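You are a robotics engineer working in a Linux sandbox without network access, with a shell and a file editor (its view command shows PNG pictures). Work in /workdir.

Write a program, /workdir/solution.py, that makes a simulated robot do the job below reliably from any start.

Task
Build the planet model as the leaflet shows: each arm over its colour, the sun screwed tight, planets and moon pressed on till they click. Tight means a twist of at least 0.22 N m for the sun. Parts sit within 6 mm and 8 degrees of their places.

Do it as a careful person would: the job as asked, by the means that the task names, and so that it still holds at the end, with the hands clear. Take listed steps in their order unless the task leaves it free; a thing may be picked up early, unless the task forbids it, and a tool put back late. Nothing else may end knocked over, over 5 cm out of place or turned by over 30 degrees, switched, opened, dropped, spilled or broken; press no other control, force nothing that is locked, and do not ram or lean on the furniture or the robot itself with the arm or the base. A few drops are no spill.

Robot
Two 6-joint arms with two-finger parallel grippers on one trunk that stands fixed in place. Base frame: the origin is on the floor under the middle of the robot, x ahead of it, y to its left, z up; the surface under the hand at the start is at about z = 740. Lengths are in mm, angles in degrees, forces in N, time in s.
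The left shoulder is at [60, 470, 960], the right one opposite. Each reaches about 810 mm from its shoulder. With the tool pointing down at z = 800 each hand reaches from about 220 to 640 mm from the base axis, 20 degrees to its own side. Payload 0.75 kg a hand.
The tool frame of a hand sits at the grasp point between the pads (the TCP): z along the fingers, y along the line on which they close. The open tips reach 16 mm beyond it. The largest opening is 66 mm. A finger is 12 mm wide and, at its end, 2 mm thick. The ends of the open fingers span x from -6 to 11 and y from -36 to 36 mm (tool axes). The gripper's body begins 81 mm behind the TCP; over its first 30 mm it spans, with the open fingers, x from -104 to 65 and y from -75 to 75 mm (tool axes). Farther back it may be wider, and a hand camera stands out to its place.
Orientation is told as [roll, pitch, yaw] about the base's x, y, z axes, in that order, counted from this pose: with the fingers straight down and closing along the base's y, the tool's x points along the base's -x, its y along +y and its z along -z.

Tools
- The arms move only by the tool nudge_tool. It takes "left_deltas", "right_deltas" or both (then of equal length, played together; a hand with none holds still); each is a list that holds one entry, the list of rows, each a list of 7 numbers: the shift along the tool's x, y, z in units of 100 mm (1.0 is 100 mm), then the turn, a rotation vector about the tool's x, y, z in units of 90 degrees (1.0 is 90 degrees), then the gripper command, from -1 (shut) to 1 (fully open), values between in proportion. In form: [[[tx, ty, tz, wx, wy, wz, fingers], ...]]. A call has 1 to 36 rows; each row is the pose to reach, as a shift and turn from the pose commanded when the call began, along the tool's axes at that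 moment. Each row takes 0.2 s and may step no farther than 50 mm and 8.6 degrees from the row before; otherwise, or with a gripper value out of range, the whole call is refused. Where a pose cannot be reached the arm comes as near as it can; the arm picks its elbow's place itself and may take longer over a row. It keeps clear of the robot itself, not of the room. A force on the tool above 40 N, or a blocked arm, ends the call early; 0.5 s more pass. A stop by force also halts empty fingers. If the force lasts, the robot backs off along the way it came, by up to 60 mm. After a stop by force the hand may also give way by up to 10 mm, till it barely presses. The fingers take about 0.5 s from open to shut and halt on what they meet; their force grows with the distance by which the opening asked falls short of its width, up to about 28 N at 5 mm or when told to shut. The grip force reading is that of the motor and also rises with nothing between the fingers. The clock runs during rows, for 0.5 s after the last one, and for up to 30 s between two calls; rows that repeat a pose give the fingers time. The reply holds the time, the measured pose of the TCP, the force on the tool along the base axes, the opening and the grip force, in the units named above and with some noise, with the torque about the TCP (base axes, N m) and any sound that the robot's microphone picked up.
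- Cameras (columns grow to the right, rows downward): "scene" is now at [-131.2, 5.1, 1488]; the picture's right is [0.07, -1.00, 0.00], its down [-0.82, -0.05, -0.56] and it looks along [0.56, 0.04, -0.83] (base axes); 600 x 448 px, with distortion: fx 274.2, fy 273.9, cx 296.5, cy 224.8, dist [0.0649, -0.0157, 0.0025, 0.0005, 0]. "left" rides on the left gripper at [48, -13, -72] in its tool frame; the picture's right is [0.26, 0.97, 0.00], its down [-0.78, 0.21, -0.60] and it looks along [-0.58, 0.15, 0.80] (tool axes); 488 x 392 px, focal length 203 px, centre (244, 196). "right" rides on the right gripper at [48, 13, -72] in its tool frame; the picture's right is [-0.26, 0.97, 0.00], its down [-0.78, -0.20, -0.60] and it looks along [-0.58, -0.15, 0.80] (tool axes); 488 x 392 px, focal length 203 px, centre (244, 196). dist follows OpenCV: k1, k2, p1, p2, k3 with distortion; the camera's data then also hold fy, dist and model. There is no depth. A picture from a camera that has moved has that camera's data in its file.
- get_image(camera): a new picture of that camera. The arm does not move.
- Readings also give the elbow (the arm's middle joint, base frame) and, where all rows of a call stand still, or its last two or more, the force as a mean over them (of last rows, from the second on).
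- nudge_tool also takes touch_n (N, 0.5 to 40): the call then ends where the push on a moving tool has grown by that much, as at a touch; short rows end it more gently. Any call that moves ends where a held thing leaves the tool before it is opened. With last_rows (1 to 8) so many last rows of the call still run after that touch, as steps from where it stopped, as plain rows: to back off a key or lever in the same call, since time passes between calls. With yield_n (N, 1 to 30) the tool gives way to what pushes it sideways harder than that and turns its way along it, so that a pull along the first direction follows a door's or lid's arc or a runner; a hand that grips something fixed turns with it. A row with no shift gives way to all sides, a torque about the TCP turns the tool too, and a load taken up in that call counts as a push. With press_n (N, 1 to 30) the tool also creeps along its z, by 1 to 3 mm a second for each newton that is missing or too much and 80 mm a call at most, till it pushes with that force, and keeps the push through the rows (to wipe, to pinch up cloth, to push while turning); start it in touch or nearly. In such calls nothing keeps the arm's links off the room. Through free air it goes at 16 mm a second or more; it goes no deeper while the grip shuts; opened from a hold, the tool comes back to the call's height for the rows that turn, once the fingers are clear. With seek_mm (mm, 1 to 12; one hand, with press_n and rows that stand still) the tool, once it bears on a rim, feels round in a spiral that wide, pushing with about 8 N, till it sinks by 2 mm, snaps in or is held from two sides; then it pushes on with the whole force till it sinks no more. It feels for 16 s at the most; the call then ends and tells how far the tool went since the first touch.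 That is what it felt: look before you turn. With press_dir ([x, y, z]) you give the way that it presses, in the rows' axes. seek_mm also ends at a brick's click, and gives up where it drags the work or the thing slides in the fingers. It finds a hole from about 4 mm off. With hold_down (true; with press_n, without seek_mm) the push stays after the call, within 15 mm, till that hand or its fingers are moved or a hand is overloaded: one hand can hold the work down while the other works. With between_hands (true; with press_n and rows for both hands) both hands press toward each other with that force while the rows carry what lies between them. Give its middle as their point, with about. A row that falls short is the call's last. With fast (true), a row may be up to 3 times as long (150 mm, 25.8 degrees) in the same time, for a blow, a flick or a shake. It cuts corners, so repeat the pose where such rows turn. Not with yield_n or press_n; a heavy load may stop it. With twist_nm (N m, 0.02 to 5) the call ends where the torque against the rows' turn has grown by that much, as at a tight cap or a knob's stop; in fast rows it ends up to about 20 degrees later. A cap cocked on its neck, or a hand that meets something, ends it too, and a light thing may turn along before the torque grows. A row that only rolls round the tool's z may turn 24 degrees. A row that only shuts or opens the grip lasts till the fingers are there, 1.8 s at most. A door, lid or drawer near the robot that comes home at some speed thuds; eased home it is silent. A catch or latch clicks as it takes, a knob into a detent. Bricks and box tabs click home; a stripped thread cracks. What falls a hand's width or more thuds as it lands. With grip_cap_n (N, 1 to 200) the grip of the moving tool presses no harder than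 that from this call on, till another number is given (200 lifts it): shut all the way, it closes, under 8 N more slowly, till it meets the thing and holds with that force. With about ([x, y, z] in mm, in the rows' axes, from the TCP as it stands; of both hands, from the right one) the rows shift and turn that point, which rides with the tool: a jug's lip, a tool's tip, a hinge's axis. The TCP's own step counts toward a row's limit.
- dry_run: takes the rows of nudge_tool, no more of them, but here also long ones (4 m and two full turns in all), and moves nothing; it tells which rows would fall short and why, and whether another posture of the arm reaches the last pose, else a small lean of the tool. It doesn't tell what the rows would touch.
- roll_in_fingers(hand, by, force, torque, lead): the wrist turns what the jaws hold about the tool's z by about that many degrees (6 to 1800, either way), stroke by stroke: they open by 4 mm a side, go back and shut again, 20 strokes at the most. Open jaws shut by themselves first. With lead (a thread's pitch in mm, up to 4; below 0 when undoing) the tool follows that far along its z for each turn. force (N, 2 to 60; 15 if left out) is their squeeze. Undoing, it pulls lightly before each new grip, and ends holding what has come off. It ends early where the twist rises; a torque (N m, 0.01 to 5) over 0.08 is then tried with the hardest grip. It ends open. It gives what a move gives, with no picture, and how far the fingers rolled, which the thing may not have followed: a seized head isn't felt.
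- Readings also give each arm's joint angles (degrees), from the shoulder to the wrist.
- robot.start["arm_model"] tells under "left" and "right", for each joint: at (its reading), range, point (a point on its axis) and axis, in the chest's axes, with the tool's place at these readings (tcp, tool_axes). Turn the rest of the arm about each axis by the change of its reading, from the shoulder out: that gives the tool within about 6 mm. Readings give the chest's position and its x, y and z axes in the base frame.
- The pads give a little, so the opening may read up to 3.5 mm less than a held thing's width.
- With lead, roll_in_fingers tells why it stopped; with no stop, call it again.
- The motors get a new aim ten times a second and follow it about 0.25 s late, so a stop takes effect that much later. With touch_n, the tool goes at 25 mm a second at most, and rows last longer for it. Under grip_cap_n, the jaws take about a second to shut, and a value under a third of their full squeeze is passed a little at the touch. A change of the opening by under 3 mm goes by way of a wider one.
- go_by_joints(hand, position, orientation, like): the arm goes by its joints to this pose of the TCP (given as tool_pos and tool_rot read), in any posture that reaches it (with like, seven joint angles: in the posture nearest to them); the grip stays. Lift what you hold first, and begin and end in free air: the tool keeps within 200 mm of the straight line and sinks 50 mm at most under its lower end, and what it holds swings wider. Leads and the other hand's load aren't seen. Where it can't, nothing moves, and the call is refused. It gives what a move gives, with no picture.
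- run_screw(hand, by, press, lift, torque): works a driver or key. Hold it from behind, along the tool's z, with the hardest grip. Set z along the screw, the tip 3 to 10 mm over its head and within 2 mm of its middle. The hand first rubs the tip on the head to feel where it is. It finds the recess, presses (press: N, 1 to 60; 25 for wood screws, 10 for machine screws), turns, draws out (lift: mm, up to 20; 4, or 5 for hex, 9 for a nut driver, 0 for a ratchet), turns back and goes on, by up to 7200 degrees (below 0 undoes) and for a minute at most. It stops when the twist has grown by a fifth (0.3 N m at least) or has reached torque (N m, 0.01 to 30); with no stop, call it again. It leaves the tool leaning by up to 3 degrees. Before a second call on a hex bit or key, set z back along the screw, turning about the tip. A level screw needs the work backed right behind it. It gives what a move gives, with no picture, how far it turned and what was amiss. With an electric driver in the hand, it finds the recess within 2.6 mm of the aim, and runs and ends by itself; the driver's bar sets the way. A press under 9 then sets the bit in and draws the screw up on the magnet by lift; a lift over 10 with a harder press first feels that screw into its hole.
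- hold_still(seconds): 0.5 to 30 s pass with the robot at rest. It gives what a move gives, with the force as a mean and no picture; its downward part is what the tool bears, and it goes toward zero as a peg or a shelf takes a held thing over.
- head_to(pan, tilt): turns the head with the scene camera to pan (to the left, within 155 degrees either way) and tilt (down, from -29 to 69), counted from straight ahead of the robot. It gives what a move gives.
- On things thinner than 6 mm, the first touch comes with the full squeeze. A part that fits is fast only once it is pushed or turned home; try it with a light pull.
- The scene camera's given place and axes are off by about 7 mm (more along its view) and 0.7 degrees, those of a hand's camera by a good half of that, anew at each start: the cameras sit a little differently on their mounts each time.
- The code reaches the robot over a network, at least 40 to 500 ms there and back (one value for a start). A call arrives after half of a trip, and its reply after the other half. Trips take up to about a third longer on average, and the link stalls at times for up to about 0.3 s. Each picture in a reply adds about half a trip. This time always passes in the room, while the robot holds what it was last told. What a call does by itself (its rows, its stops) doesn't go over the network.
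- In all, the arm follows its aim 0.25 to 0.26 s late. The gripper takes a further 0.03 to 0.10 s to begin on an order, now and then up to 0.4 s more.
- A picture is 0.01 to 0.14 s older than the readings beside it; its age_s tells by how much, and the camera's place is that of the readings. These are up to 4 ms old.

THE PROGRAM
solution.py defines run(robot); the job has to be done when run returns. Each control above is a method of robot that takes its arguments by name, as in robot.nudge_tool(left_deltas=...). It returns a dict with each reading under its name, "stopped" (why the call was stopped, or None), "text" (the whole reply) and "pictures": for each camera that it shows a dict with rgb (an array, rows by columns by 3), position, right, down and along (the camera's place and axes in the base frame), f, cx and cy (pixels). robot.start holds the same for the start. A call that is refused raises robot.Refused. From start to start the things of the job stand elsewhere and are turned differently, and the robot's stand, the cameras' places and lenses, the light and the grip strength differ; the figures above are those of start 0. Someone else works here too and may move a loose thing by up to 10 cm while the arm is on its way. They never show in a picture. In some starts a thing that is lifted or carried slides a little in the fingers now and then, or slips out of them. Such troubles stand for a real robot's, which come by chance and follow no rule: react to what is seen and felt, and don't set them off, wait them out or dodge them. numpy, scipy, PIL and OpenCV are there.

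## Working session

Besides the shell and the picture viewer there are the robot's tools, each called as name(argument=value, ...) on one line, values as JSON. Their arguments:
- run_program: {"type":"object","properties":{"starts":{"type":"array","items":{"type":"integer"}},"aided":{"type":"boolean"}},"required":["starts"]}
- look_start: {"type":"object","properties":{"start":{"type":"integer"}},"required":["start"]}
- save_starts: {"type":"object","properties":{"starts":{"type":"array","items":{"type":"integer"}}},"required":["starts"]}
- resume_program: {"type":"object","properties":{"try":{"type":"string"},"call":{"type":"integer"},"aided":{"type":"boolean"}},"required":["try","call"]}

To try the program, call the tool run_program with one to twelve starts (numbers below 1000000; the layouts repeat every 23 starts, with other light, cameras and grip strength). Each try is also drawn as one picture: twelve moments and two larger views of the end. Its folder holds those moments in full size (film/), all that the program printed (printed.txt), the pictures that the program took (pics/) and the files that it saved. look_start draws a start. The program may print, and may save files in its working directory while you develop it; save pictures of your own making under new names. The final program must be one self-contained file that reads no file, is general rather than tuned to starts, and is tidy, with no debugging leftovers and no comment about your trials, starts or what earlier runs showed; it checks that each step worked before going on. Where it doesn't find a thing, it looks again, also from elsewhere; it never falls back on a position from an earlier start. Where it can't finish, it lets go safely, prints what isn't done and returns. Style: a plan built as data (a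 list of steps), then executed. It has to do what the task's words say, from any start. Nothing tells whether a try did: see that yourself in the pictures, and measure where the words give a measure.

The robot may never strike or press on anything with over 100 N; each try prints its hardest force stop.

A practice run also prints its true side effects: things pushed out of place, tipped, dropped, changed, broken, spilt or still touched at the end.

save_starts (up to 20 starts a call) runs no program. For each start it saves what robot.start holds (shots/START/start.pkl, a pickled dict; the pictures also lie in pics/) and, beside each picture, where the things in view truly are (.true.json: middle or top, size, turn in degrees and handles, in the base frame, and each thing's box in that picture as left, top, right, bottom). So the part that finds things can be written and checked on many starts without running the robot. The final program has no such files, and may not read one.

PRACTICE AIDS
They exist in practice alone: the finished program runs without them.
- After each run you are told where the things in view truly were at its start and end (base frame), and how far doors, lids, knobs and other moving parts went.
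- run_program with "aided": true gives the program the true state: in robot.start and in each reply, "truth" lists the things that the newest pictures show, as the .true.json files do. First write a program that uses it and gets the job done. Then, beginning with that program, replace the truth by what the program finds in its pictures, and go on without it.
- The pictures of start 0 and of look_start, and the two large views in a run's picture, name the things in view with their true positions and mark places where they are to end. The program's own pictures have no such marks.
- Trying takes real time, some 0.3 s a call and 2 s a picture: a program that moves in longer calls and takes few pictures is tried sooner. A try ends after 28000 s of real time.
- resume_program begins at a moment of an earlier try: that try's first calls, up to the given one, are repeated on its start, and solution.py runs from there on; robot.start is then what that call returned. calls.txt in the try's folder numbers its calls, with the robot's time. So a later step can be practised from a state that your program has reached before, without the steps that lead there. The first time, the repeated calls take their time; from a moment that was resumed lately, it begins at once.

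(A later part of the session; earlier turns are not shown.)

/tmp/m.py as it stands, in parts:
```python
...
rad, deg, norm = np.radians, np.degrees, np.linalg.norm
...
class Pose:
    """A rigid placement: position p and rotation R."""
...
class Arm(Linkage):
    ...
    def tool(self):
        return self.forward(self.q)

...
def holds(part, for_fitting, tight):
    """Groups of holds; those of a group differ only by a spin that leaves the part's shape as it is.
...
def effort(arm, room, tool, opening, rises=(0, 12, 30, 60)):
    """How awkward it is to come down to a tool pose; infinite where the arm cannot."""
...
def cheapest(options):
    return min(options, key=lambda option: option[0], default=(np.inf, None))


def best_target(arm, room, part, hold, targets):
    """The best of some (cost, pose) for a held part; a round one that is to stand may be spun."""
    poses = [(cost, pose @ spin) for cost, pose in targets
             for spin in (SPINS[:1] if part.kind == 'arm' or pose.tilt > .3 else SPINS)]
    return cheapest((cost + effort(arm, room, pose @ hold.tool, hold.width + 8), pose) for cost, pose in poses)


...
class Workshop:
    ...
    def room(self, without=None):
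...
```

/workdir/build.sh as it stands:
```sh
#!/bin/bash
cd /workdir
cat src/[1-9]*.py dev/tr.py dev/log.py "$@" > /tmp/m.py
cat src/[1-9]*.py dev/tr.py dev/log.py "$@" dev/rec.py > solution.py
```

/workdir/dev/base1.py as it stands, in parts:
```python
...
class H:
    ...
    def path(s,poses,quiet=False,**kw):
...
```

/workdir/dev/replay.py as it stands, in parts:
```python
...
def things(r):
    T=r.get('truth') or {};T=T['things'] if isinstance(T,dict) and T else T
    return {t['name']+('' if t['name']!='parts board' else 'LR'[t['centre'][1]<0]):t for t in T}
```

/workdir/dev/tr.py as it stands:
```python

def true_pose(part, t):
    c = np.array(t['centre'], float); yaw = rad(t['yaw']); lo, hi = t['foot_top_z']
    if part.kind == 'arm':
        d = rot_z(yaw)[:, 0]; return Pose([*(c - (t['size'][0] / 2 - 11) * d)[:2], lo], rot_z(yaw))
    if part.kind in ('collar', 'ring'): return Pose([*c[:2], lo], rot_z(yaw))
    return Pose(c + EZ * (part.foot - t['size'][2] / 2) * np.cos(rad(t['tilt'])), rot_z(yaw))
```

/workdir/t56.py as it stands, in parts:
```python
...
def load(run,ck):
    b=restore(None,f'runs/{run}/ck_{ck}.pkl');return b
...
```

```bash
cd /workdir; cat runs/035_start136/log.txt | grep -v "found " | cut -c1-200; python3 - <<'E'
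import sys;sys.path[:0]=['/tmp','dev']
from ds import *
L=load('035_start136')
for i,(n,kw,r) in enumerate(L):
    if i>85 and isinstance(r,dict):
        d=things(r).get('star dial')
        if n=='get_image': print(i,n,kw,d and (d['centre'],d['yaw']))
        else: print(i,list(kw),len(list(kw.values())[0][0]),r['right_tool_pos'],r['right_ft_force'],r['right_gripper_width'],r['right_joint angles'],r['stopped'],[l for l in r['text'].split('\n') if 'reach' in l])
E
```

```text
 178 calibrated 15 [ 1.   1.2 97.9 98. ] [377.  -98.3 760.5] -20.27
 240 RESULT find the dial and the parts True
 240 CHECKPOINT step 0 call 77
 241 site [325.  -20.  760.5] 0.69
 241 RESULT clear the dial's way True
 241 CHECKPOINT step 1 call 77
 241 slide right 1.0 [ 52.  34.  88.   0.  59. -18.] [62. 40. 75.  0. 64. -8.]
 261   dial 147 [-2.9  1.5  0. ] 0.27
 265    dip [ 0.7 -0.8 -0.1]
 269   slid 10.0 [-3.8  3.5  0. ] [  0.8 -12.8   0.1]
 276   dial 142 [-0.1  0.   0. ] -0.53
 282 missed blue arm [err [-87.7  -0.3   1.2] tilt 0]
 302 TROUBLE the right arm stopped early (out of reach) call 95 
 350 TROUBLE the right arm stopped early (out of reach) call 110 
 372 TROUBLE the right arm stopped early (out of reach) call 122 
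 461 calibrated 31 [97.5 97.7 98.2 98.3] [270.6 -11.2 760.5] -18.99
 462 TROUBLE the dial has moved while it was looked at call 160 
 462 RESULT slide the dial within reach False
 462 CHECKPOINT step 2 call 160
 470 real 470 {'nudge_tool': 328, 'head_to': 2, 'get_image': 65} calls 162
86 ['right_deltas'] 10 [268.4, -14.7, 905.5] [-0.1, -0.1, -3.1] 35.9 [64.9, 34.3, 0.0, 69.1, 1.2, 79.4, -5.8] None []
87 get_image {'camera': 'right'} ([262.0, -7.0, 802.0], -18.0)
88 ['right_deltas'] 24 [253.2, -30.1, 894.9] [0.8, 0.6, 2.6] 65.9 [66.2, 30.6, 0.0, 77.6, 0.2, 74.3, -157.5] None []
89 get_image {'camera': 'right'} ([262.0, -7.0, 802.0], -18.0)
90 ['right_deltas'] 23 [258.7, -65.9, 940.1] [2.6, 5.4, -0.8] 65.9 [73.1, 13.2, 0.0, 99.8, -25.7, 56.8, 17.3] None []
91 ['right_deltas'] 36 [221.2, -89.2, 926.8] [-0.1, -0.2, 1.4] 65.9 [79.2, 1.7, 0.0, 125.0, -53.3, 33.0, 14.4] None []
92 ['right_deltas'] 19 [220.7, -90.2, 901.7] [-0.8, 0.4, 1.9] 65.9 [79.2, 4.9, 0.0, 126.6, -58.7, 30.6, -138.8] None []
93 ['right_deltas'] 6 [222.6, -88.2, 862.0] [-0.7, -0.9, 6.3] 65.7 [79.4, 11.2, 0.0, 128.6, -74.3, 27.6, -153.0] None []
94 get_image {'camera': 'right'} ([262.0, -7.0, 802.0], -18.0)
95 ['right_deltas'] 19 [238.3, -129.5, 842.9] [4.8, 7.4, 5.3] 65.1 [74.0, 10.8, 0.0, 129.3, -54.0, 28.6, -151.2] None ["right hand out of reach, approached as far as the arm can: row 4 (row 4: the arm would meet the robot's body; short by 12.0 mm and 7.0 degrees)"]
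96 ['right_deltas'] 20 [364.6, -382.8, 959.4] [-0.5, -0.2, -2.8] 65.8 [29.3, -8.8, 0.0, 122.7, -24.4, 61.9, -65.8] None []
97 ['right_deltas'] 18 [290.5, -497.6, 1056.1] [0.7, 1.1, -3.3] 65.8 [-6.6, -25.3, 0.0, 115.5, -0.3, 87.9, 2.6] None []
98 ['right_deltas'] 3 [301.1, -530.4, 1098.6] [0.8, 0.4, -2.6] 65.8 [-9.7, -29.3, 0.0, 111.4, -5.5, 84.8, -0.8] None []
99 ['right_deltas'] 5 [268.3, -465.4, 1020.1] [-0.2, -0.7, 1.9] 65.8 [-2.2, -21.3, 0.0, 119.9, 3.6, 91.6, 7.1] None []
100 ['right_deltas'] 5 [302.7, -530.9, 1099.7] [-0.1, -0.7, -1.9] 65.8 [-10.5, -29.4, 0.0, 111.3, -4.6, 84.2, -1.5] None []
101 ['right_deltas'] 5 [269.6, -467.1, 1022.5] [0.2, -0.2, 1.6] 65.8 [-2.9, -20.9, 0.0, 119.2, 3.9, 92.2, 6.6] None []
102 ['right_deltas'] 19 [344.2, -190.3, 961.0] [-3.3, -3.7, -0.7] 65.8 [44.0, 13.8, 0.0, 91.3, 1.1, 80.9, -104.1] None []
103 ['right_deltas'] 12 [253.9, -34.0, 890.2] [0.8, -0.4, 1.4] 65.8 [66.1, 31.0, 0.0, 77.8, -0.1, 74.7, -157.4] None []
104 get_image {'camera': 'right'} ([262.0, -7.0, 802.0], -18.0)
105 ['right_deltas'] 22 [260.1, -69.4, 934.8] [1.7, 6.0, 0.1] 65.8 [73.1, 13.7, 0.0, 100.1, -26.4, 57.2, 18.0] None []
106 ['right_deltas'] 36 [222.4, -91.9, 922.9] [0.8, 0.6, 1.5] 65.8 [79.0, 1.9, 0.0, 125.5, -53.5, 32.9, 14.6] None []
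107 ['right_deltas'] 19 [221.2, -94.1, 897.8] [-1.2, -0.5, 2.1] 65.8 [79.1, 5.0, 0.0, 127.1, -58.6, 30.8, -139.1] None []
108 ['right_deltas'] 6 [223.6, -90.5, 861.2] [-1.3, -0.6, 7.3] 65.4 [79.0, 11.1, 0.0, 128.8, -73.3, 27.4, -155.0] None []
109 get_image {'camera': 'right'} ([262.0, -7.0, 802.0], -18.0)
110 ['right_deltas'] 20 [200.6, -159.5, 844.7] [0.8, 0.4, 1.5] 65.9 [58.0, 6.8, 0.0, 128.8, 22.3, 36.6, -116.4] None ["right hand out of reach, approached as far as the arm can: row 20 (row 20: the arm would meet the robot's body; short by 2.0 mm and 7.0 degrees)"]
111 ['right_deltas'] 21 [301.8, -482.4, 1042.9] [0.0, 0.2, -3.2] 65.9 [-4.0, -22.9, 0.0, 116.2, 1.3, 85.5, -3.1] None []
112 ['right_deltas'] 3 [290.4, -496.9, 1051.4] [0.5, 0.8, -1.9] 65.9 [-6.9, -24.9, 0.0, 116.0, 0.3, 87.7, 2.5] None []
113 ['right_deltas'] 3 [302.4, -529.8, 1088.8] [1.3, -0.3, -2.6] 65.9 [-10.7, -28.3, 0.0, 112.2, -3.9, 84.3, -1.1] None []
114 ['right_deltas'] 5 [268.1, -467.0, 1017.1] [-0.1, -0.8, 0.9] 65.9 [-3.1, -20.7, 0.0, 120.1, 4.2, 91.5, 6.8] None []
115 ['right_deltas'] 5 [303.8, -531.9, 1095.0] [0.6, 0.2, -1.9] 65.9 [-11.3, -28.8, 0.0, 111.7, -3.7, 83.8, -1.8] None []
116 ['right_deltas'] 5 [265.2, -466.3, 1018.9] [0.2, -1.4, 1.8] 65.9 [-3.1, -21.4, 0.0, 120.3, 4.3, 92.0, 6.6] None []
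117 ['right_deltas'] 20 [297.4, -183.8, 939.0] [-2.9, -2.6, -0.5] 65.9 [43.0, 0.2, 0.0, 115.5, 16.9, 54.2, -109.7] None []
118 ['right_deltas'] 8 [247.9, -96.3, 912.8] [-1.6, -5.0, 1.1] 65.9 [56.7, 7.3, 0.0, 113.4, 20.8, 43.1, -145.2] None []
119 get_image {'camera': 'right'} ([262.0, -7.0, 802.0], -18.0)
120 ['right_deltas'] 11 [151.6, -44.7, 880.2] [0.5, -4.4, 0.6] 65.9 [95.1, 21.8, 0.0, 106.1, -49.0, 59.1, -38.9] None []
121 get_image {'camera': 'right'} ([262.0, -7.0, 802.0], -18.0)
122 ['right_deltas'] 21 [200.8, -113.7, 854.4] [-0.8, 8.0, 9.1] 65.4 [75.3, 20.7, 0.0, 104.4, -14.9, 63.7, -35.7] None ["right hand out of reach, approached as far as the arm can: row 8 (row 8: the arm would meet the robot's body; short by 4.0 mm and 3.0 degrees)"]
123 ['right_deltas'] 19 [289.9, -499.4, 1058.7] [4.0, -0.3, 1.3] 65.6 [-7.5, -25.1, 0.0, 114.8, 0.2, 88.8, 2.1] None []
124 ['right_deltas'] 3 [298.9, -536.0, 1102.6] [1.1, -0.6, -1.1] 65.6 [-11.6, -29.1, 0.0, 110.4, -4.7, 85.7, -1.8] None []
125 ['right_deltas'] 5 [269.9, -467.8, 1026.3] [0.1, -0.3, 0.2] 65.6 [-3.6, -20.5, 0.0, 118.2, 4.4, 93.4, 6.4] None []
126 ['right_deltas'] 5 [303.6, -532.5, 1101.7] [0.5, 0.7, -2.9] 65.6 [-11.6, -28.9, 0.0, 110.5, -3.6, 84.8, -1.7] None []
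127 ['right_deltas'] 5 [271.5, -467.4, 1022.9] [0.1, 0.1, 1.6] 65.6 [-3.4, -20.5, 0.0, 118.8, 4.4, 92.3, 6.5] None []
128 ['right_deltas'] 28 [269.8, -106.8, 857.1] [2.3, 0.0, 1.4] 65.6 [42.8, 16.8, 0.0, 134.0, 109.0, 41.0, -143.4] None []
129 get_image {'camera': 'right'} ([262.0, -7.0, 802.0], -18.0)
130 ['right_deltas'] 19 [201.2, -31.6, 868.9] [0.0, 2.6, 1.2] 65.6 [82.2, 24.2, 0.0, 97.8, -29.4, 54.9, -64.3] None []
131 get_image {'camera': 'right'} ([262.0, -7.0, 802.0], -18.0)
132 ['right_deltas'] 22 [263.9, -106.5, 872.3] [1.1, 0.7, 0.4] 65.6 [43.3, 23.2, 0.0, 104.8, 43.8, 64.4, 6.8] None []
133 ['right_deltas'] 10 [322.7, -109.8, 829.5] [-1.2, -1.0, 2.0] 65.6 [31.9, 33.6, 0.0, 108.8, 71.8, 61.3, 16.6] None []
134 get_image {'camera': 'right'} ([262.0, -7.0, 802.0], -18.0)
135 ['right_deltas'] 16 [276.3, -33.5, 934.5] [-2.5, -7.5, -1.5] 65.6 [63.5, 30.3, 0.0, 70.3, 0.4, 82.4, 124.8] None []
136 get_image {'camera': 'right'} ([262.0, -7.0, 802.0], -18.0)
137 ['right_deltas'] 18 [178.6, -103.8, 877.5] [-0.8, 3.0, -2.2] 65.6 [92.9, 9.9, 0.0, 138.8, -99.1, 44.0, 141.2] None []
138 get_image {'camera': 'right'} ([262.0, -7.0, 802.0], -18.0)
139 ['right_deltas'] 18 [245.7, -86.6, 867.4] [-1.6, -3.2, 1.7] 65.6 [63.9, 11.6, 0.0, 117.5, 1.4, 28.9, 149.8] None []
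140 get_image {'camera': 'right'} ([262.0, -7.0, 802.0], -18.0)
141 ['right_deltas'] 20 [253.7, -111.4, 850.3] [0.1, 1.9, 2.4] 65.6 [44.2, 16.8, 0.0, 137.2, 113.7, 41.8, 162.0] None []
142 get_image {'camera': 'right'} ([262.0, -7.0, 802.0], -18.0)
143 ['right_deltas'] 21 [314.4, -298.5, 988.1] [-0.5, 0.7, -3.6] 65.6 [10.7, -10.1, 0.0, 123.5, 39.9, 71.5, 57.2] None []
144 ['right_deltas'] 11 [293.8, -496.3, 1056.1] [1.5, -0.2, -2.5] 65.6 [-7.1, -25.0, 0.0, 115.3, 0.8, 87.4, 1.9] None []
145 ['left_deltas'] 19 [293.7, -497.7, 1057.9] [0.8, 0.3, -2.4] 65.6 [-7.3, -25.2, 0.0, 115.1, 0.7, 87.5, 1.8] None []
146 get_image {'camera': 'left'} ([262.0, -7.0, 802.0], -18.0)
147 ['left_deltas'] 22 [293.9, -497.8, 1059.0] [1.4, -0.3, -1.0] 65.6 [-7.3, -25.3, 0.0, 114.9, 0.7, 87.5, 1.8] None []
148 get_image {'camera': 'left'} ([262.0, -7.0, 802.0], -18.0)
149 ['left_deltas'] 12 [293.8, -497.9, 1059.5] [1.0, -0.1, 0.1] 65.6 [-7.3, -25.3, 0.0, 114.9, 0.7, 87.6, 1.8] None []
150 get_image {'camera': 'left'} ([262.0, -7.0, 802.0], -18.0)
151 ['left_deltas'] 15 [293.8, -498.0, 1059.8] [1.1, -0.5, 0.1] 65.6 [-7.4, -25.4, 0.0, 114.8, 0.7, 87.6, 1.8] None []
152 get_image {'camera': 'left'} ([262.0, -7.0, 802.0], -18.0)
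153 ['left_deltas'] 19 [293.7, -498.1, 1060.2] [0.3, 0.3, -0.4] 65.6 [-7.4, -25.5, 0.0, 114.8, 0.7, 87.6, 1.8] None []
154 ['left_deltas'] 17 [293.7, -498.2, 1060.5] [1.3, 0.3, 0.0] 65.6 [-7.4, -25.5, 0.0, 114.8, 0.6, 87.6, 1.8] None []
155 get_image {'camera': 'left'} ([262.0, -7.0, 802.0], -18.0)
156 ['left_deltas'] 23 [293.6, -498.2, 1060.8] [1.1, -0.4, -0.7] 65.6 [-7.4, -25.6, 0.0, 114.8, 0.6, 87.6, 1.8] None []
157 ['left_deltas'] 6 [293.6, -498.2, 1060.9] [0.7, 0.2, -0.3] 65.6 [-7.4, -25.6, 0.0, 114.8, 0.6, 87.6, 1.8] None []
158 get_image {'camera': 'left'} ([262.0, -7.0, 802.0], -18.0)
159 ['left_deltas'] 24 [293.4, -498.2, 1061.4] [2.4, 0.2, 0.1] 65.6 [-7.4, -25.6, 0.0, 114.8, 0.6, 87.6, 1.7] None []
160 get_image {'camera': 'left'} ([262.0, -7.0, 802.0], -18.0)
161 ['left_deltas'] 19 [293.2, -498.2, 1061.7] [0.6, 0.1, -0.1] 65.6 [-7.4, -25.7, 0.0, 114.8, 0.6, 87.6, 1.7] None []
162 ['left_deltas'] 9 [293.2, -498.2, 1061.7] [0.8, -0.6, -0.2] 65.6 [-7.4, -25.7, 0.0, 114.8, 0.6, 87.6, 1.7] None []
```

View /workdir/runs/035_start136/film.png

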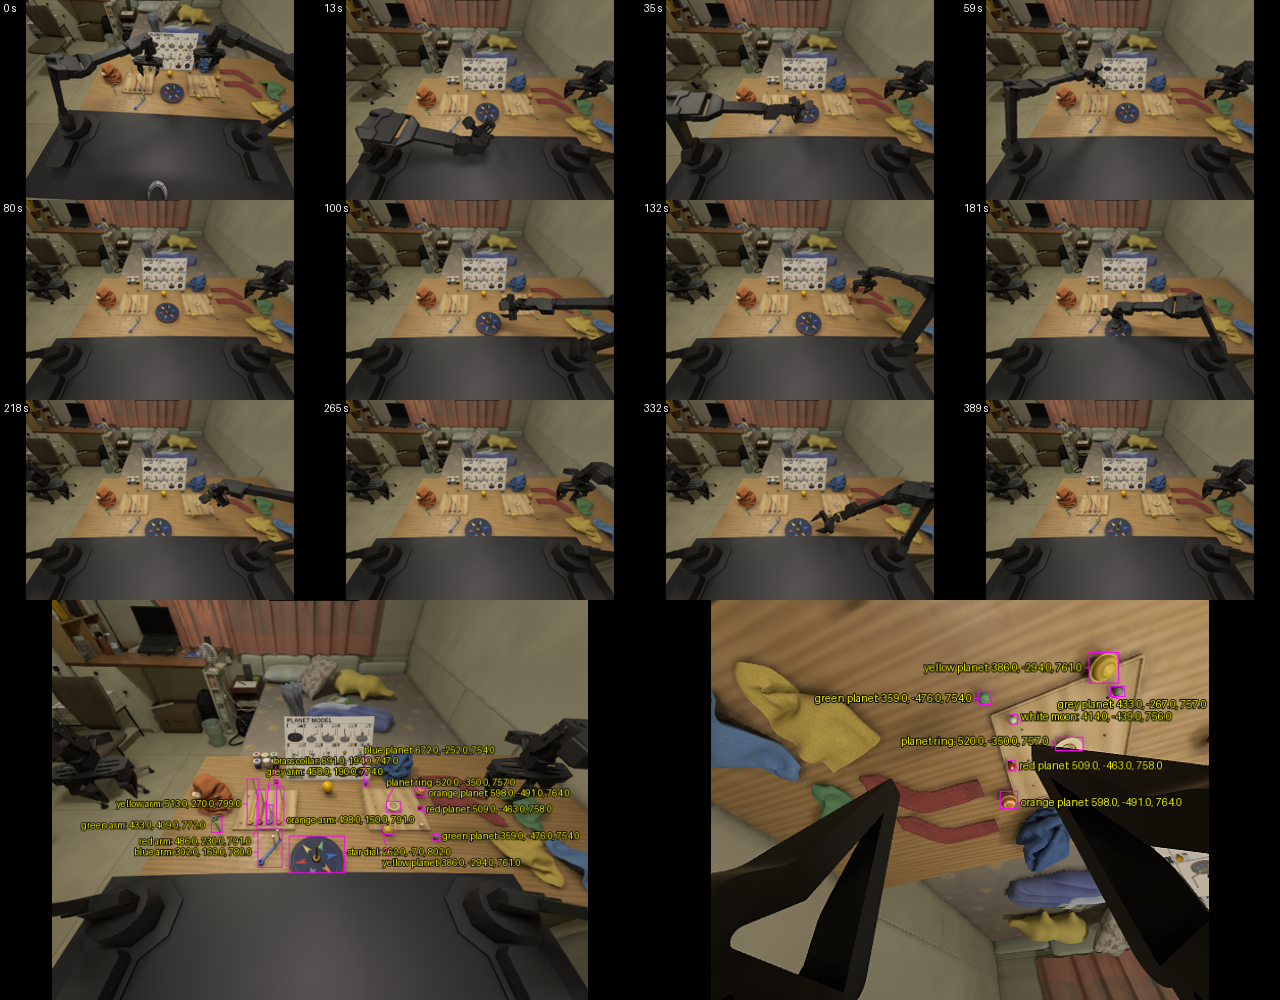

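```bash
cd /workdir; F='   dip\|twist\|lower\|stroke'; sed -n '/JOB planet ring/,$p' runs/035_start131/log.txt | grep -v "$F" | cut -c1-170 | head -60; echo;  sed -n '/JOB planet ring/,$p' runs/035_start135/log.txt | grep -v "$F" | cut -c1-170 | head -40; for s in 127 129 130 131 135 137 118; do echo == $s; grep "DROPPED" runs/035_start$s/log.txt | cut -c1-150; done
```

```text
3063 JOB planet ring
3063 plan planet ring right 8.7 [ 31.  52.  62.  -0.  66. -14.] [ 11.  30. 110.  -0.  40.   0.] lean 0
3068   seen [-7.6 -8.5  0.3] [0. 0.] 0.89 [err [ 1.2 -0.1  0.4] tilt 0]
3069 plan planet ring right 8.7 [ 30.  50.  66.  -0.  64. -15.] [ 11.  30. 110.  -0.  40.   0.] lean 0
3076   seen [ 0.1  0.1 -0.3] [0. 0.] 0.96 [err [1.3 0.  0.2] tilt 0]
3088   grip 54.9 [ 1.2 -0.7 13.1] [ 1.8 -0.6 12.8] [-0.8 -0.6  2.8]
3094   held [-0.4  0.1 -0.2] [-0.2 -0.2 -0. ] 0.51 [err [0.9 0.4 1.9] tilt 2] mine 2
3109 DROPPED planet ring 7 ([365.0, -184.0, 742.0], 0)
3109 CHECKPOINT dropped planet ring call 1154
3124 found planet ring [ 367.9 -184.1  742.1] [0. 0.] 0.96 [err [1.6 0.  2.1] tilt 0]
3125 plan planet ring right 8.2 [ 43.  34. 102.   0.  44.  -2.] [ 49.  31. 109.   0.  40.  60.] lean 0
3133   seen [ 0.1 -0.1 -1.5] [0. 0.] 0.96 [err [ 1.8 -0.   0.6] tilt 0]
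3148   blocked [1.  0.9 3.1] [-4.3 -2.6 21.4]
3151 plan planet ring right 8.3 [ 43.  34. 103.   0.  43.  58.] [ 49.  31. 109.   0.  40.  60.] lean 0
3160   seen [ 0.1  0.2 -0.2] [0. 0.] 0.94 [err [1.9 0.2 0.4] tilt 0]
3167   grip 56.4 [ 1.8 -0.4 16. ] [ 2.3  2.2 16. ] [-2.8 -4.5 18.9]
3172   held [-0.5  0.1 -0.2] [ 0.1 -0.6 -0. ] 0.75 [err [1.7 0.3 1.1] tilt 1] mine 1
3175   held [-0.  0.  0.] [ 0.  -0.2  0. ] 0.82 [err [1.6 0.2 0.7] tilt 1] mine 1
3183   down [-1.  -0.5  1. ] [ 0.4  0.8 -0.3] [-0.8 -0.7  4.5]
3188 plan planet ring right 8.7 [ 49.  31. 109.   0.  40.  60.] [ 11.  30. 110.  -0.  40.   0.] lean 0
3195   seen [-0.  -0.   0.3] [4.3 0. ] 0.92 [err [ 1.4 -0.4  0.2] tilt 0]
3202   grip 56.1 [ 2.6 -1.  16.3] [ 3.7  1.  16.3] [-2.  -4.  18.9]
3207   held [-0.6  0.1 -0.2] [ 0.1 -0.6  0. ] 0.82 [err [1.5 0.1 1.2] tilt 1] mine 1
3211   held [-0. -0.  0.] [0.1 0.2 0. ] 0.81 [err [2.1 0.5 1.8] tilt 1] mine 1
3220   down [ 0.5 -0.3  1.9] [ 1.9  0.8 -1. ] [-3.4 -0.7 12.3]
3225 plan planet ring right 7.0 [ 11.  30. 110.  -0.  40.   0.] [ 11.  30. 110.  -0.  40.   0.] lean 0
3230   seen [-0.3  0.6  0.6] [26.3  0. ] 0.93 [err [1.7 0.1 0.5] tilt 0]
3237   grip 55.7 [ 1.4  0.1 16.8] [ 1.6  1.9 16.7] [-2.6 -1.7 14.3]
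3241   held [-0.6  0.2 -0.2] [-0.  -0.6  0. ] 0.74 [err [1.6 0.4 2.9] tilt 3] mine 3
3243   held [0. 0. 0.] [-0.  -0.1  0. ] 0.73 [err [1.5 0.1 1.8] tilt 2] mine 1
3253   down [ 0.3 -0.   1.7] [ 1.8  0.5 -0.6] [-1.2 -1.  14.4]
3258 plan planet ring right 7.0 [ 11.  30. 110.  -0.  40.   0.] [ 11.  30. 110.  -0.  40.   0.] lean 0
3263   seen [0.9 1.7 0.8] [26.3  0. ] 0.91 [err [1.8 0.3 0.8] tilt 0]
3269   grip 54.7 [ 3.2 -0.3 16.7] [ 3.6  1.1 16.4] [-3.1 -1.3  6.9]
3273   held [-0.   0.1  0. ] [ 0.1 -0.2 -0. ] 0.78 [err [1.8 0.4 2.4] tilt 3] mine 2
3276   held [0. 0. 0.] [ 0.1 -0.1  0. ] 0.76 [err [1.4 0.3 1.9] tilt 2] mine 1
3284   down [-0.4 -0.3  1.6] [ 1.7  0.5 -0.7] [-1.9 -1.  13.2]
3290 plan planet ring right 7.0 [ 11.  30. 110.  -0.  40.   0.] [ 11.  30. 110.  -0.  40.   0.] lean 0
3296   seen [-0.8  2.   0.8] [26.3  0. ] 0.91 [err [2.3 0.3 0.8] tilt 0]
3302   grip 54.9 [ 2.7 -0.4 16.5] [ 2.9  0.8 16.5] [ 0.1 -0.5  8.3]
3307   held [-0.2  0.1 -0.1] [ 0.1 -0.1  0. ] 0.73 [err [ 1.4 -0.   2.3] tilt 2] mine 2
3310   held [-0. -0.  0.] [ 0.1 -0.2  0. ] 0.75 [err [2.1 0.  1.4] tilt 1] mine 1
3318   down [0.8 1.  1.9] [ 1.6  0.5 -0.2] [1.1 0.5 9.3]
3324 plan planet ring right 7.0 [ 12.  31. 110.  -0.  40.   0.] [ 11.  30. 110.  -0.  40.   0.] lean 0
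3330   seen [-0.2  0.8  0.6] [26.3  0. ] 0.91 [err [2.2 0.3 0.6] tilt 0]
3337   grip 54.9 [ 2.6 -1.3 16.9] [ 2.8 -0.2 16.7] [0.6 1.3 9.8]
3342   held [-0.2  0.1 -0.1] [ 0.  -0.3  0. ] 0.78 [err [1.9 0.1 2.6] tilt 3] mine 2
3344   held [-0.  0.  0.] [-0.  -0.2  0. ] 0.76 [err [2.1 0.4 1.3] tilt 2] mine 1
3352   down [0.  0.6 1.8] [ 1.7  0.6 -0.4] [-0.4  0.3  5.4]
3357 plan planet ring right 7.0 [ 11.  30. 110.  -0.  40.   0.] [ 11.  30. 110.  -0.  40.   0.] lean 0
3364   seen [-0.2  0.2  0.3] [26.3  0. ] 0.95 [err [2.4 0.4 0.3] tilt 0]
3370   grip 55.3 [ 3.  0. 17.] [ 3.2  1.1 17.1] [1.9 0.2 9.4]
3375   held [-0.4  0.  -0.2] [ 0.1 -0.5 -0. ] 0.79 [err [1.8 0.7 2.2] tilt 2] mine 2
3377   held [0. 0. 0.] [ 0.  -0.2  0. ] 0.77 [err [1.1 0.5 1.7] tilt 2] mine 1
3385   down [-1.2  0.5  1.4] [ 1.6  0.9 -0.2] [-0.6  1.2  5.6]
3390 plan planet ring right 7.0 [ 12.  30. 110.  -0.  40.   0.] [ 11.  30. 110.  -0.  40.   0.] lean 0
3395   seen [-0.1  1.9  0.6] [26.3  0. ] 0.95 [err [ 2.2 -0.   0.5] tilt 0]
3401   grip 55.0 [ 2.  -1.5 16.9] [ 2.4 -0.3 16.8] [ 1.5 -0.6  9.4]
3405   held [0.  0.1 0. ] [ 0.1 -0.3 -0. ] 0.75 [err [ 1.2 -0.3  2. ] tilt 2] mine 2
3409   held [-0. -0.  0.] [ 0.1 -0.1  0. ] 0.74 [err [1.8 0.2 1.6] tilt 1] mine 1

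2364 JOB planet ring
2364 plan planet ring right 8.9 [ 25.  46.  74.   3.  60. -21.] [ -8.  30. 111.   0.  39.  -0.] lean 0
2379   seen [-0.4  0.1 -0. ] [0.  2.4] 0.95 [err [1.  1.7 0.2] tilt 0]
2393   grip 54.9 [ 2.2 -0.4 12.2] [ 2.1 -0.5 11.7] [-1.4 -0.5  5.8]
2401   held [0.  0.  0.1] [ 0.4  0.  -0. ] 0.56 [err [0.2 1.9 0.5] tilt 1] mine 2
2419 DROPPED planet ring 3 ([503.0, -409.0, 742.0], 0)
2419 CHECKPOINT dropped planet ring call 978
2440 found planet ring [ 503.4 -404.7  740.9] [0. 0.] 0.97 [err [1.8 2.  0.9] tilt 0]
2440 plan planet ring right 7.3 [  9.  37.  96.  -0.  47. -51.] [ -8.  30. 111.   0.  39.  -0.] lean 0
2450   seen [ 0.2  0.2 -0.8] [0. 0.] 0.96 [err [2.  2.2 0. ] tilt 0]
2460   grip 55.0 [ 3.5 -0.9 17.2] [ 3.4  0.2 17.1] [ 0.7 -0.4 10.7]
2468   held [ 0.2  0.  -0.1] [ 0.  -0.3  0. ] 0.63 [err [1.5 1.4 1.2] tilt 1] mine 1
2474   held [ 0.1  0.1 -0. ] [ 0.  -0.3 -0. ] 0.75 [err [2.8 1.7 0.7] tilt 1] mine 1
2487   down [ 1.1 -0.4  0.6] [ 1.2 -0.1 -0.5] [ 0.1  0.3 10.5]
2495 plan planet ring right 6.9 [ -7.  30. 111.   0.  39.  -0.] [ -8.  30. 111.   0.  39.  -0.] lean 0
2501   seen [-0.5  1.2  0.3] [-67.5   0. ] 0.94 [err [3.  0.9 0.3] tilt 0]
2509   grip 55.4 [ 2.9 -0.7 17.2] [ 2.9  1.2 16.8] [ 0.1 -1.2 11. ]
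2516   held [-0.3  0.1 -0.1] [ 0.1 -0.6  0. ] 0.76 [err [2.4 1.7 1.5] tilt 2] mine 2
2519   held [-0. -0.  0.] [ 0.1 -0.  -0. ] 0.76 [err [2.8 1.2 1.4] tilt 1] mine 1
2529   down [ 0.7 -0.   1.6] [ 1.4  0.2 -0.2] [ 0.9 -0.9  5.7]
2534 plan planet ring right 6.9 [ -7.  30. 111.   0.  39.   0.] [ -8.  30. 111.   0.  39.  -0.] lean 0
2543   seen [-0.1  0.2  0.3] [-67.5   0. ] 0.92 [err [2.9 1.3 0.3] tilt 0]
2550   grip 55.2 [ 1.8 -0.3 17.2] [ 2.3  0.6 16.8] [ 2.3 -0.4 12.6]
2556   held [-0.4  0.  -0.1] [ 0.  -0.1 -0. ] 0.77 [err [2.  1.2 2. ] tilt 2] mine 2
2560   held [-0.  -0.   0.1] [ 0.  -0.1 -0. ] 0.75 [err [2.6 1.5 0.7] tilt 1] mine 1
2569   down [-0.6  0.4  1.5] [ 1.2 -0.  -0.1] [ 1.8 -0.3  4.1]
2575 plan planet ring right 6.9 [ -7.  30. 111.   0.  39.   0.] [ -8.  30. 111.   0.  39.  -0.] lean 0
2583   seen [0.1 0.2 0.4] [-67.5   0. ] 0.93 [err [2.9 1.7 0.5] tilt 0]
2591   grip 55.0 [ 2.4 -0.2 17. ] [ 2.5  1.1 16.6] [ 1.1 -0.2 14.2]
2597   held [-0.6  0.1 -0.2] [ 0.  -0.2 -0. ] 0.77 [err [2.2 1.4 1.9] tilt 2] mine 2
2600   held [-0.  -0.   0.1] [ 0.  -0.1 -0. ] 0.77 [err [2.6 1.1 1.5] tilt 1] mine 1
2609   down [-0.3 -0.1  1.3] [ 1.   0.1 -0.2] [ 1.1 -1.   7. ]
2616 plan planet ring right 6.9 [ -7.  30. 111.   0.  39.  -0.] [ -8.  30. 111.   0.  39.  -0.] lean 0
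2624   seen [-0.3  0.1  0.5] [-67.5   0. ] 0.88 [err [2.7 1.  0.5] tilt 0]
2633   grip 55.2 [ 2.3 -0.5 16.8] [ 2.3  1.6 16.8] [-1.9 -2.2  9.6]
2639   held [-0.2  0.  -0.1] [ 0.  -0.5  0. ] 0.77 [err [2.7 1.3 1. ] tilt 2] mine 2
2643   held [ 0. -0. -0.] [ 0. -0.  0.] 0.75 [err [3.  1.1 1. ] tilt 1] mine 1
2654   down [-0.6  0.7  1.3] [ 1.4 -0.  -0.3] [ 2.5 -0.4  6.5]
2664 plan planet ring right 6.9 [ -7.  30. 111.   0.  39.   0.] [ -8.  30. 111.   0.  39.  -0.] lean 0
2671   seen [ 0.1 -0.1  0.3] [-67.5   0. ] 0.93 [err [3.  0.8 0.3] tilt 0]
== 127
 567 DROPPED orange arm 40 ([392.0, 321.0, 755.0], 89)
 913 DROPPED grey arm 42 ([522.0, 341.0, 774.0], 0)
1021 DROPPED brass collar 0 ([369.0, 205.0, 747.0], 0)
2108 DROPPED planet ring 7 ([403.0, -397.0, 748.0], 11)
== 129
 591 DROPPED yellow arm 41 ([332.0, 572.0, 749.0], 90)
1133 DROPPED grey arm 0 ([457.0, 105.0, 768.0], 0)
1254 DROPPED brass collar 0 ([451.0, 150.0, 747.0], 0)
2801 DROPPED planet ring 7 ([372.0, -402.0, 742.0], 0)
== 130
 534 DROPPED red arm 0 ([320.0, 176.0, 785.0], 0)
 718 DROPPED green arm 42 ([359.0, 285.0, 772.0], 0)
 867 DROPPED brass collar 65 ([337.0, 320.0, 750.0], 90)
1866 DROPPED planet ring 4 ([457.0, -469.0, 752.0], 7)
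== 131
 735 DROPPED red arm 41 ([509.0, 182.0, 785.0], 0)
 924 DROPPED blue arm 42 ([547.0, 246.0, 752.0], 95)
1292 DROPPED brass collar 0 ([467.0, 184.0, 747.0], 0)
3109 DROPPED planet ring 7 ([365.0, -184.0, 742.0], 0)
== 135
 758 DROPPED red arm 43 ([313.0, 473.0, 749.0], 90)
1021 DROPPED green arm 40 ([476.0, 287.0, 778.0], 0)
1192 DROPPED brass collar 0 ([471.0, 152.0, 747.0], 0)
2419 DROPPED planet ring 3 ([503.0, -409.0, 742.0], 0)
== 137
 680 DROPPED blue arm 0 ([365.0, 225.0, 780.0], 0)
 798 DROPPED green arm 40 ([288.0, 329.0, 772.0], 0)
1023 DROPPED brass collar 0 ([341.0, 179.0, 747.0], 0)
2140 DROPPED planet ring 9 ([549.0, -199.0, 747.0], 11)
== 118
 419 DROPPED yellow arm 40 ([530.0, 55.0, 793.0], 0)
 540 DROPPED orange arm 0 ([355.0, 214.0, 785.0], 0)
 897 DROPPED brass collar 71 ([313.0, 404.0, 750.0], 90)
2039 DROPPED planet ring 7 ([362.0, -288.0, 742.0], 0)
```

```bash
cd /workdir; grep -H "  dial " runs/0[23]*/log.txt | python3 -c "
import sys,re,numpy as np
for l in sys.stdin:
    v=re.findall(r'\[(.*?)\]',l)[0].split()
    if np.hypot(float(v[0]),float(v[1]))>8: print(l.strip()[:120])
" | head -20; grep -H "calibrated" runs/0[23]*/log.txt | awk '{print $1,$4,$5,$6,$7,$8,$9,$10}' | grep -v "\[0\.[0-9]* *[01]\.[0-9]* *[01]\.[0-9]* *[01]\.[0-9]* *\]" | head -20
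```

```text
runs/028_start25/log.txt: 108   dial 0 [-90.  -68.   -0.1] -25.0
runs/028_start25/log.txt: 111   dial 0 [-96.  -64.   -0.1] -25.0
runs/028_start25/log.txt: 464   dial 0 [-114.    84.    -0.1] -25.0
runs/028_start25/log.txt: 467   dial 0 [-120.    80.    -0.1] -25.0
runs/029_start56/log.txt:1600   dial 0 [ 96.  -74.   -0.2] 30.0
runs/029_start56/log.txt:1604   dial 0 [ 90.  -74.   -0.2] 30.0
runs/029_start56/log.txt:1679   dial 0 [-124.  -100.    -0.2] 15.0
runs/029_start56/log.txt:1683   dial 0 [-130.   -74.    -0.2] 15.0
runs/029_start56/log.txt:2278   dial 14 [-44.   17.3  -0.2] 19.69
runs/030_start25/log.txt: 143   dial 0 [118.  104.   -0.1] 5.0
runs/030_start25/log.txt: 145   dial 0 [-102.   -60.    -0.1] -25.0
runs/030_start25/log.txt: 324   dial 0 [-102.   108.    -0.1] 35.0
runs/030_start25/log.txt: 327   dial 0 [-110.    98.    -0.1] 35.0
runs/031_start72/log.txt:1656   dial 0 [-130.   58.   -0.] 35.0
runs/031_start72/log.txt:1660   dial 0 [-30. -72.  -0.] 35.0
runs/031_start79/log.txt:1607   dial 0 [-88.  -74.   -0.1] 15.0
runs/031_start79/log.txt:1610   dial 0 [-86.  -74.   -0.1] 15.0
runs/031_start80/log.txt:1544   dial 0 [118.  106.   -0.2] 5.0
runs/031_start80/log.txt:1546   dial 0 [-104.   -62.    -0.2] -5.0
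runs/031_start80/log.txt:1614   dial 0 [-130.   -72.    -0.2] -5.0
runs/029_start49/log.txt: 18 [0.2 0.2 0.2 0.1 0.1 0.
runs/029_start49/log.txt: 32 [0.2 0.2 0.2 0.2 0.1 0.
runs/029_start51/log.txt: 18 [0.3 0.3 0.4 0.1 0.1 0.1]
runs/029_start51/log.txt: 32 [0.3 0.3 0.3 0.2 0.2 0.
runs/029_start56/log.txt: 16 [0.3 0.2 0.3 0.1 0.1 0.1]
runs/029_start56/log.txt: 30 [0.2 0.2 0.2 0.1 0.1 0.1]
runs/029_start64/log.txt: 18 [0.3 0.2 0.3 0.1 0.1 0.
runs/029_start64/log.txt: 32 [0.2 0.2 0.2 0.1 0.1 0.
runs/031_start70/log.txt: 18 [0.2 0.3 0.3 0.1 0.1 0.1]
runs/031_start70/log.txt: 32 [0.2 0.3 0.3 0.1 0.1 0.1]
runs/031_start72/log.txt: 18 [0.2 0.2 0.3 0.1 0.1 0.1]
runs/031_start72/log.txt: 32 [0.2 0.2 0.2 0.2 0.1 0.
runs/031_start79/log.txt: 15 [0.3 0.3 0.3 0.1 0.1 0.1]
runs/031_start79/log.txt: 29 [0.2 0.2 0.2 0.1 0.1 0.1]
runs/031_start80/log.txt: 17 [0.2 0.2 0.2 0.1 0.1 0.1]
runs/031_start80/log.txt: 31 [0.2 0.2 0.2 0.1 0.1 0.1]
runs/031_start82/log.txt: 18 [0.2 0.2 0.5 0.1 0.1 0.1]
runs/031_start82/log.txt: 32 [0.2 0.2 0.4 0.1 0.1 0.1]
runs/031_start86/log.txt: 18 [0.2 0.2 0.3 0.2 0.1 0.1]
runs/031_start86/log.txt: 32 [0.2 0.2 0.3 0.2 0.1 0.1]
```

```bash
cd /workdir; for d in runs/02[5-9]* runs/03[13]*; do l=$(grep -m1 " missed " $d/log.txt 2>/dev/null | cut -c1-90); t=$(grep -m1 "TROUBLE" $d/log.txt 2>/dev/null| cut -c1-90); [ -n "$l" ] && echo "$d | $l | $(grep -B400 -m1 ' missed ' $d/log.txt | grep CHECKPOINT | tail -1 | cut -c1-40) | $t"; done; cat > t58.py <<'E'
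from t56 import *
b=load('035_start135',978);part=b.parts['planet ring'];part.pose=Pose([444,-523,740.5]);room=b.room(part);target=Pose(b.parts['yellow planet'].pose.p)
for arm in b.arms:
  for g in holds(part,True,True):
    c,h=cheapest((effort(arm,room,part.pose@h.tool,h.opening),h) for h in g)
    if c<np.inf: print(arm.side,round(deg(np.arccos(-h.tool.R[2,2]))),round(c,1),round(h.cost,1),best_target(arm,room,part,h,[(0,target)])[0])
E
./build.sh; python3 t58.py; grep "plan planet ring" runs/03[13]*/log.txt | cut -c1-150
```

```text
runs/029_start51 | 2868 missed orange planet [err [ 4.   0.1 -1.1] tilt 0] | 2573 CHECKPOINT step 11 call 801 | 1238 TROUBLE the sun does not go on call 430
runs/029_start56 | 2092 missed yellow planet [err [ 83.1 158.9   7.9] tilt 122] | 1959 CHECKPOINT step 14 call 642 | 1862 TROUBLE the blue planet does not snap on call 605
runs/029_start64 |  398 missed orange planet [err [ 3.   0.5 -0.8] tilt 0] |  291 CHECKPOINT step 1 call 118 | 1208 TROUBLE the sun does not go on call 423
runs/031_start79 | 2339 missed white moon [err [980.9 519.4 748. ] tilt 83] | 1648 CHECKPOINT step 12 call 548 | 1679 TROUBLE the right arm stopped early (out of reach) call 562
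runs/031_start80 | 1726 missed white moon [err [ 19.9  25.4 145. ] tilt 82] | 1580 CHECKPOINT step 12 call 553 | 1707 TROUBLE the white moon is not in its place call 600
runs/031_start87 |  423 missed orange planet [err [ 0.3 -1.1 -0.4] tilt 0] |  286 CHECKPOINT step 1 call 114 | 2054 TROUBLE the orange planet is not in its place call 773
runs/031_start88 |  879 missed brass collar [err [-11.9 -76.8  -0.2] tilt 0] |  868 CHECKPOINT step 8 call 311 | 1700 TROUBLE the green planet is not in its place call 546
runs/033_start101 | 2415 missed planet ring [err [-1.  18.8 10.1] tilt 16] | 2388 CHECKPOINT step 17 call 824 | 2584 TROUBLE the planet ring is not in its place call 898
runs/033_start92 |  720 missed brass collar [err [ 28.8 -79.4  -1.3] tilt 0] |  712 CHECKPOINT step 8 call 327 | 1713 TROUBLE the orange planet could not be picked up call 749
runs/033_start93 |  604 missed green arm [err [47.6 -5.8  0.9] tilt 0] |  576 CHECKPOINT step 6 call 251 |  774 TROUBLE no hold serves to fit the green arm call 379
runs/033_start95 | 1694 missed orange planet [err [ 23.3 -23.3  -1.6] tilt 55] | 1661 CHECKPOINT step 15 call 652 | 2073 TROUBLE no hold serves to fit the orange planet call 853
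runs/033_start98 |  771 missed sun [err [ 52.9 -84.5   8.5] tilt 63] |  736 CHECKPOINT step 9 call 358 |  760 TROUBLE the right arm stopped early (stopped in row 6 (right hand): the held thing le
right 0 0.5 0.0 inf
right 4 0.6 0.1 inf
right 8 0.7 0.3 inf
right 11 0.9 0.8 inf
right 15 1.0 1.4 inf
right 19 1.2 2.2 inf
right 23 1.4 3.1 inf
right 26 1.5 4.3 inf
right 30 1.7 5.6 inf
right 34 1.8 7.1 inf
right 38 1.9 8.7 0.5793951039746504
right 41 2.0 10.6 0.6601334296390626
right 45 2.1 12.6 0.8254127686377869
right 49 2.3 14.8 1.0567114552871584
right 52 2.5 17.1 1.279527290814812
right 56 2.7 19.7 2.071954780369075
runs/031_start82/log.txt:2125 plan planet ring right 1.0 [ 25.  42.  84.   4.  47. -23.] [ 42.  43.  53.   3.  76. -19.] lean 8
runs/031_start86/log.txt:2499 plan planet ring right 0.9 [ 26.  46.  76.  -0.  58. -19.] [74. 33. 72.  0. 76. -1.] lean 0
runs/033_start100/log.txt:1695 plan planet ring right 1.0 [ 13.  37.  94.   6.  43. -37.] [44. 47. 46. -2. 80. 14.] lean 8
runs/033_start101/log.txt:2388 plan planet ring right 1.3 [ 29.  41.  89. -11.  38.  37.] [45. 44. 54.  0. 68. -0.] lean 15
runs/033_start101/log.txt:2412 plan planet ring right 1.2 [ 29.  40.  90. -11.  38.  37.] [45. 44. 54.  0. 68. -0.] lean 15
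runs/033_start101/log.txt:2438 plan planet ring right 1.6 [ 19.  42.  87.  18.  45. -68.] [45. 44. 54.  0. 68. -0.] lean 15
runs/033_start101/log.txt:2603 plan planet ring right 3.8 [ 35.  50.  76.  26.  29. -45.] [45. 33. 78.  1. 40. -1.] lean 30
runs/033_start101/log.txt:2635 plan planet ring right 3.8 [ 35.  50.  76.  26.  29. -45.] [45. 33. 78.  1. 40. -1.] lean 30
runs/033_start92/log.txt:2025 plan planet ring right 1.0 [ 25.  41.  86.   3.  46. -22.] [46. 45. 50. -3. 78. 16.] lean 8
runs/033_start93/log.txt:2311 plan planet ring right 0.9 [18. 47. 73. -1. 52.  3.] [43. 42. 55. -2. 76. 13.] lean 8
runs/033_start96/log.txt:2065 plan planet ring right 1.0 [ 25.  42.  84.   4.  47. -23.] [ 44.  42.  55.   2.  76. -16.] lean 8
runs/033_start98/log.txt:2457 plan planet ring right 0.9 [ 25.  46.  76.   0.  58. -20.] [ 45.  48.  44.   0.  88. -75.] lean 0
runs/033_start99/log.txt:1880 plan planet ring right 0.9 [ 15.  40.  88.  -0.  52. -30.] [44. 44. 51. -0. 84. -1.] lean 0
```

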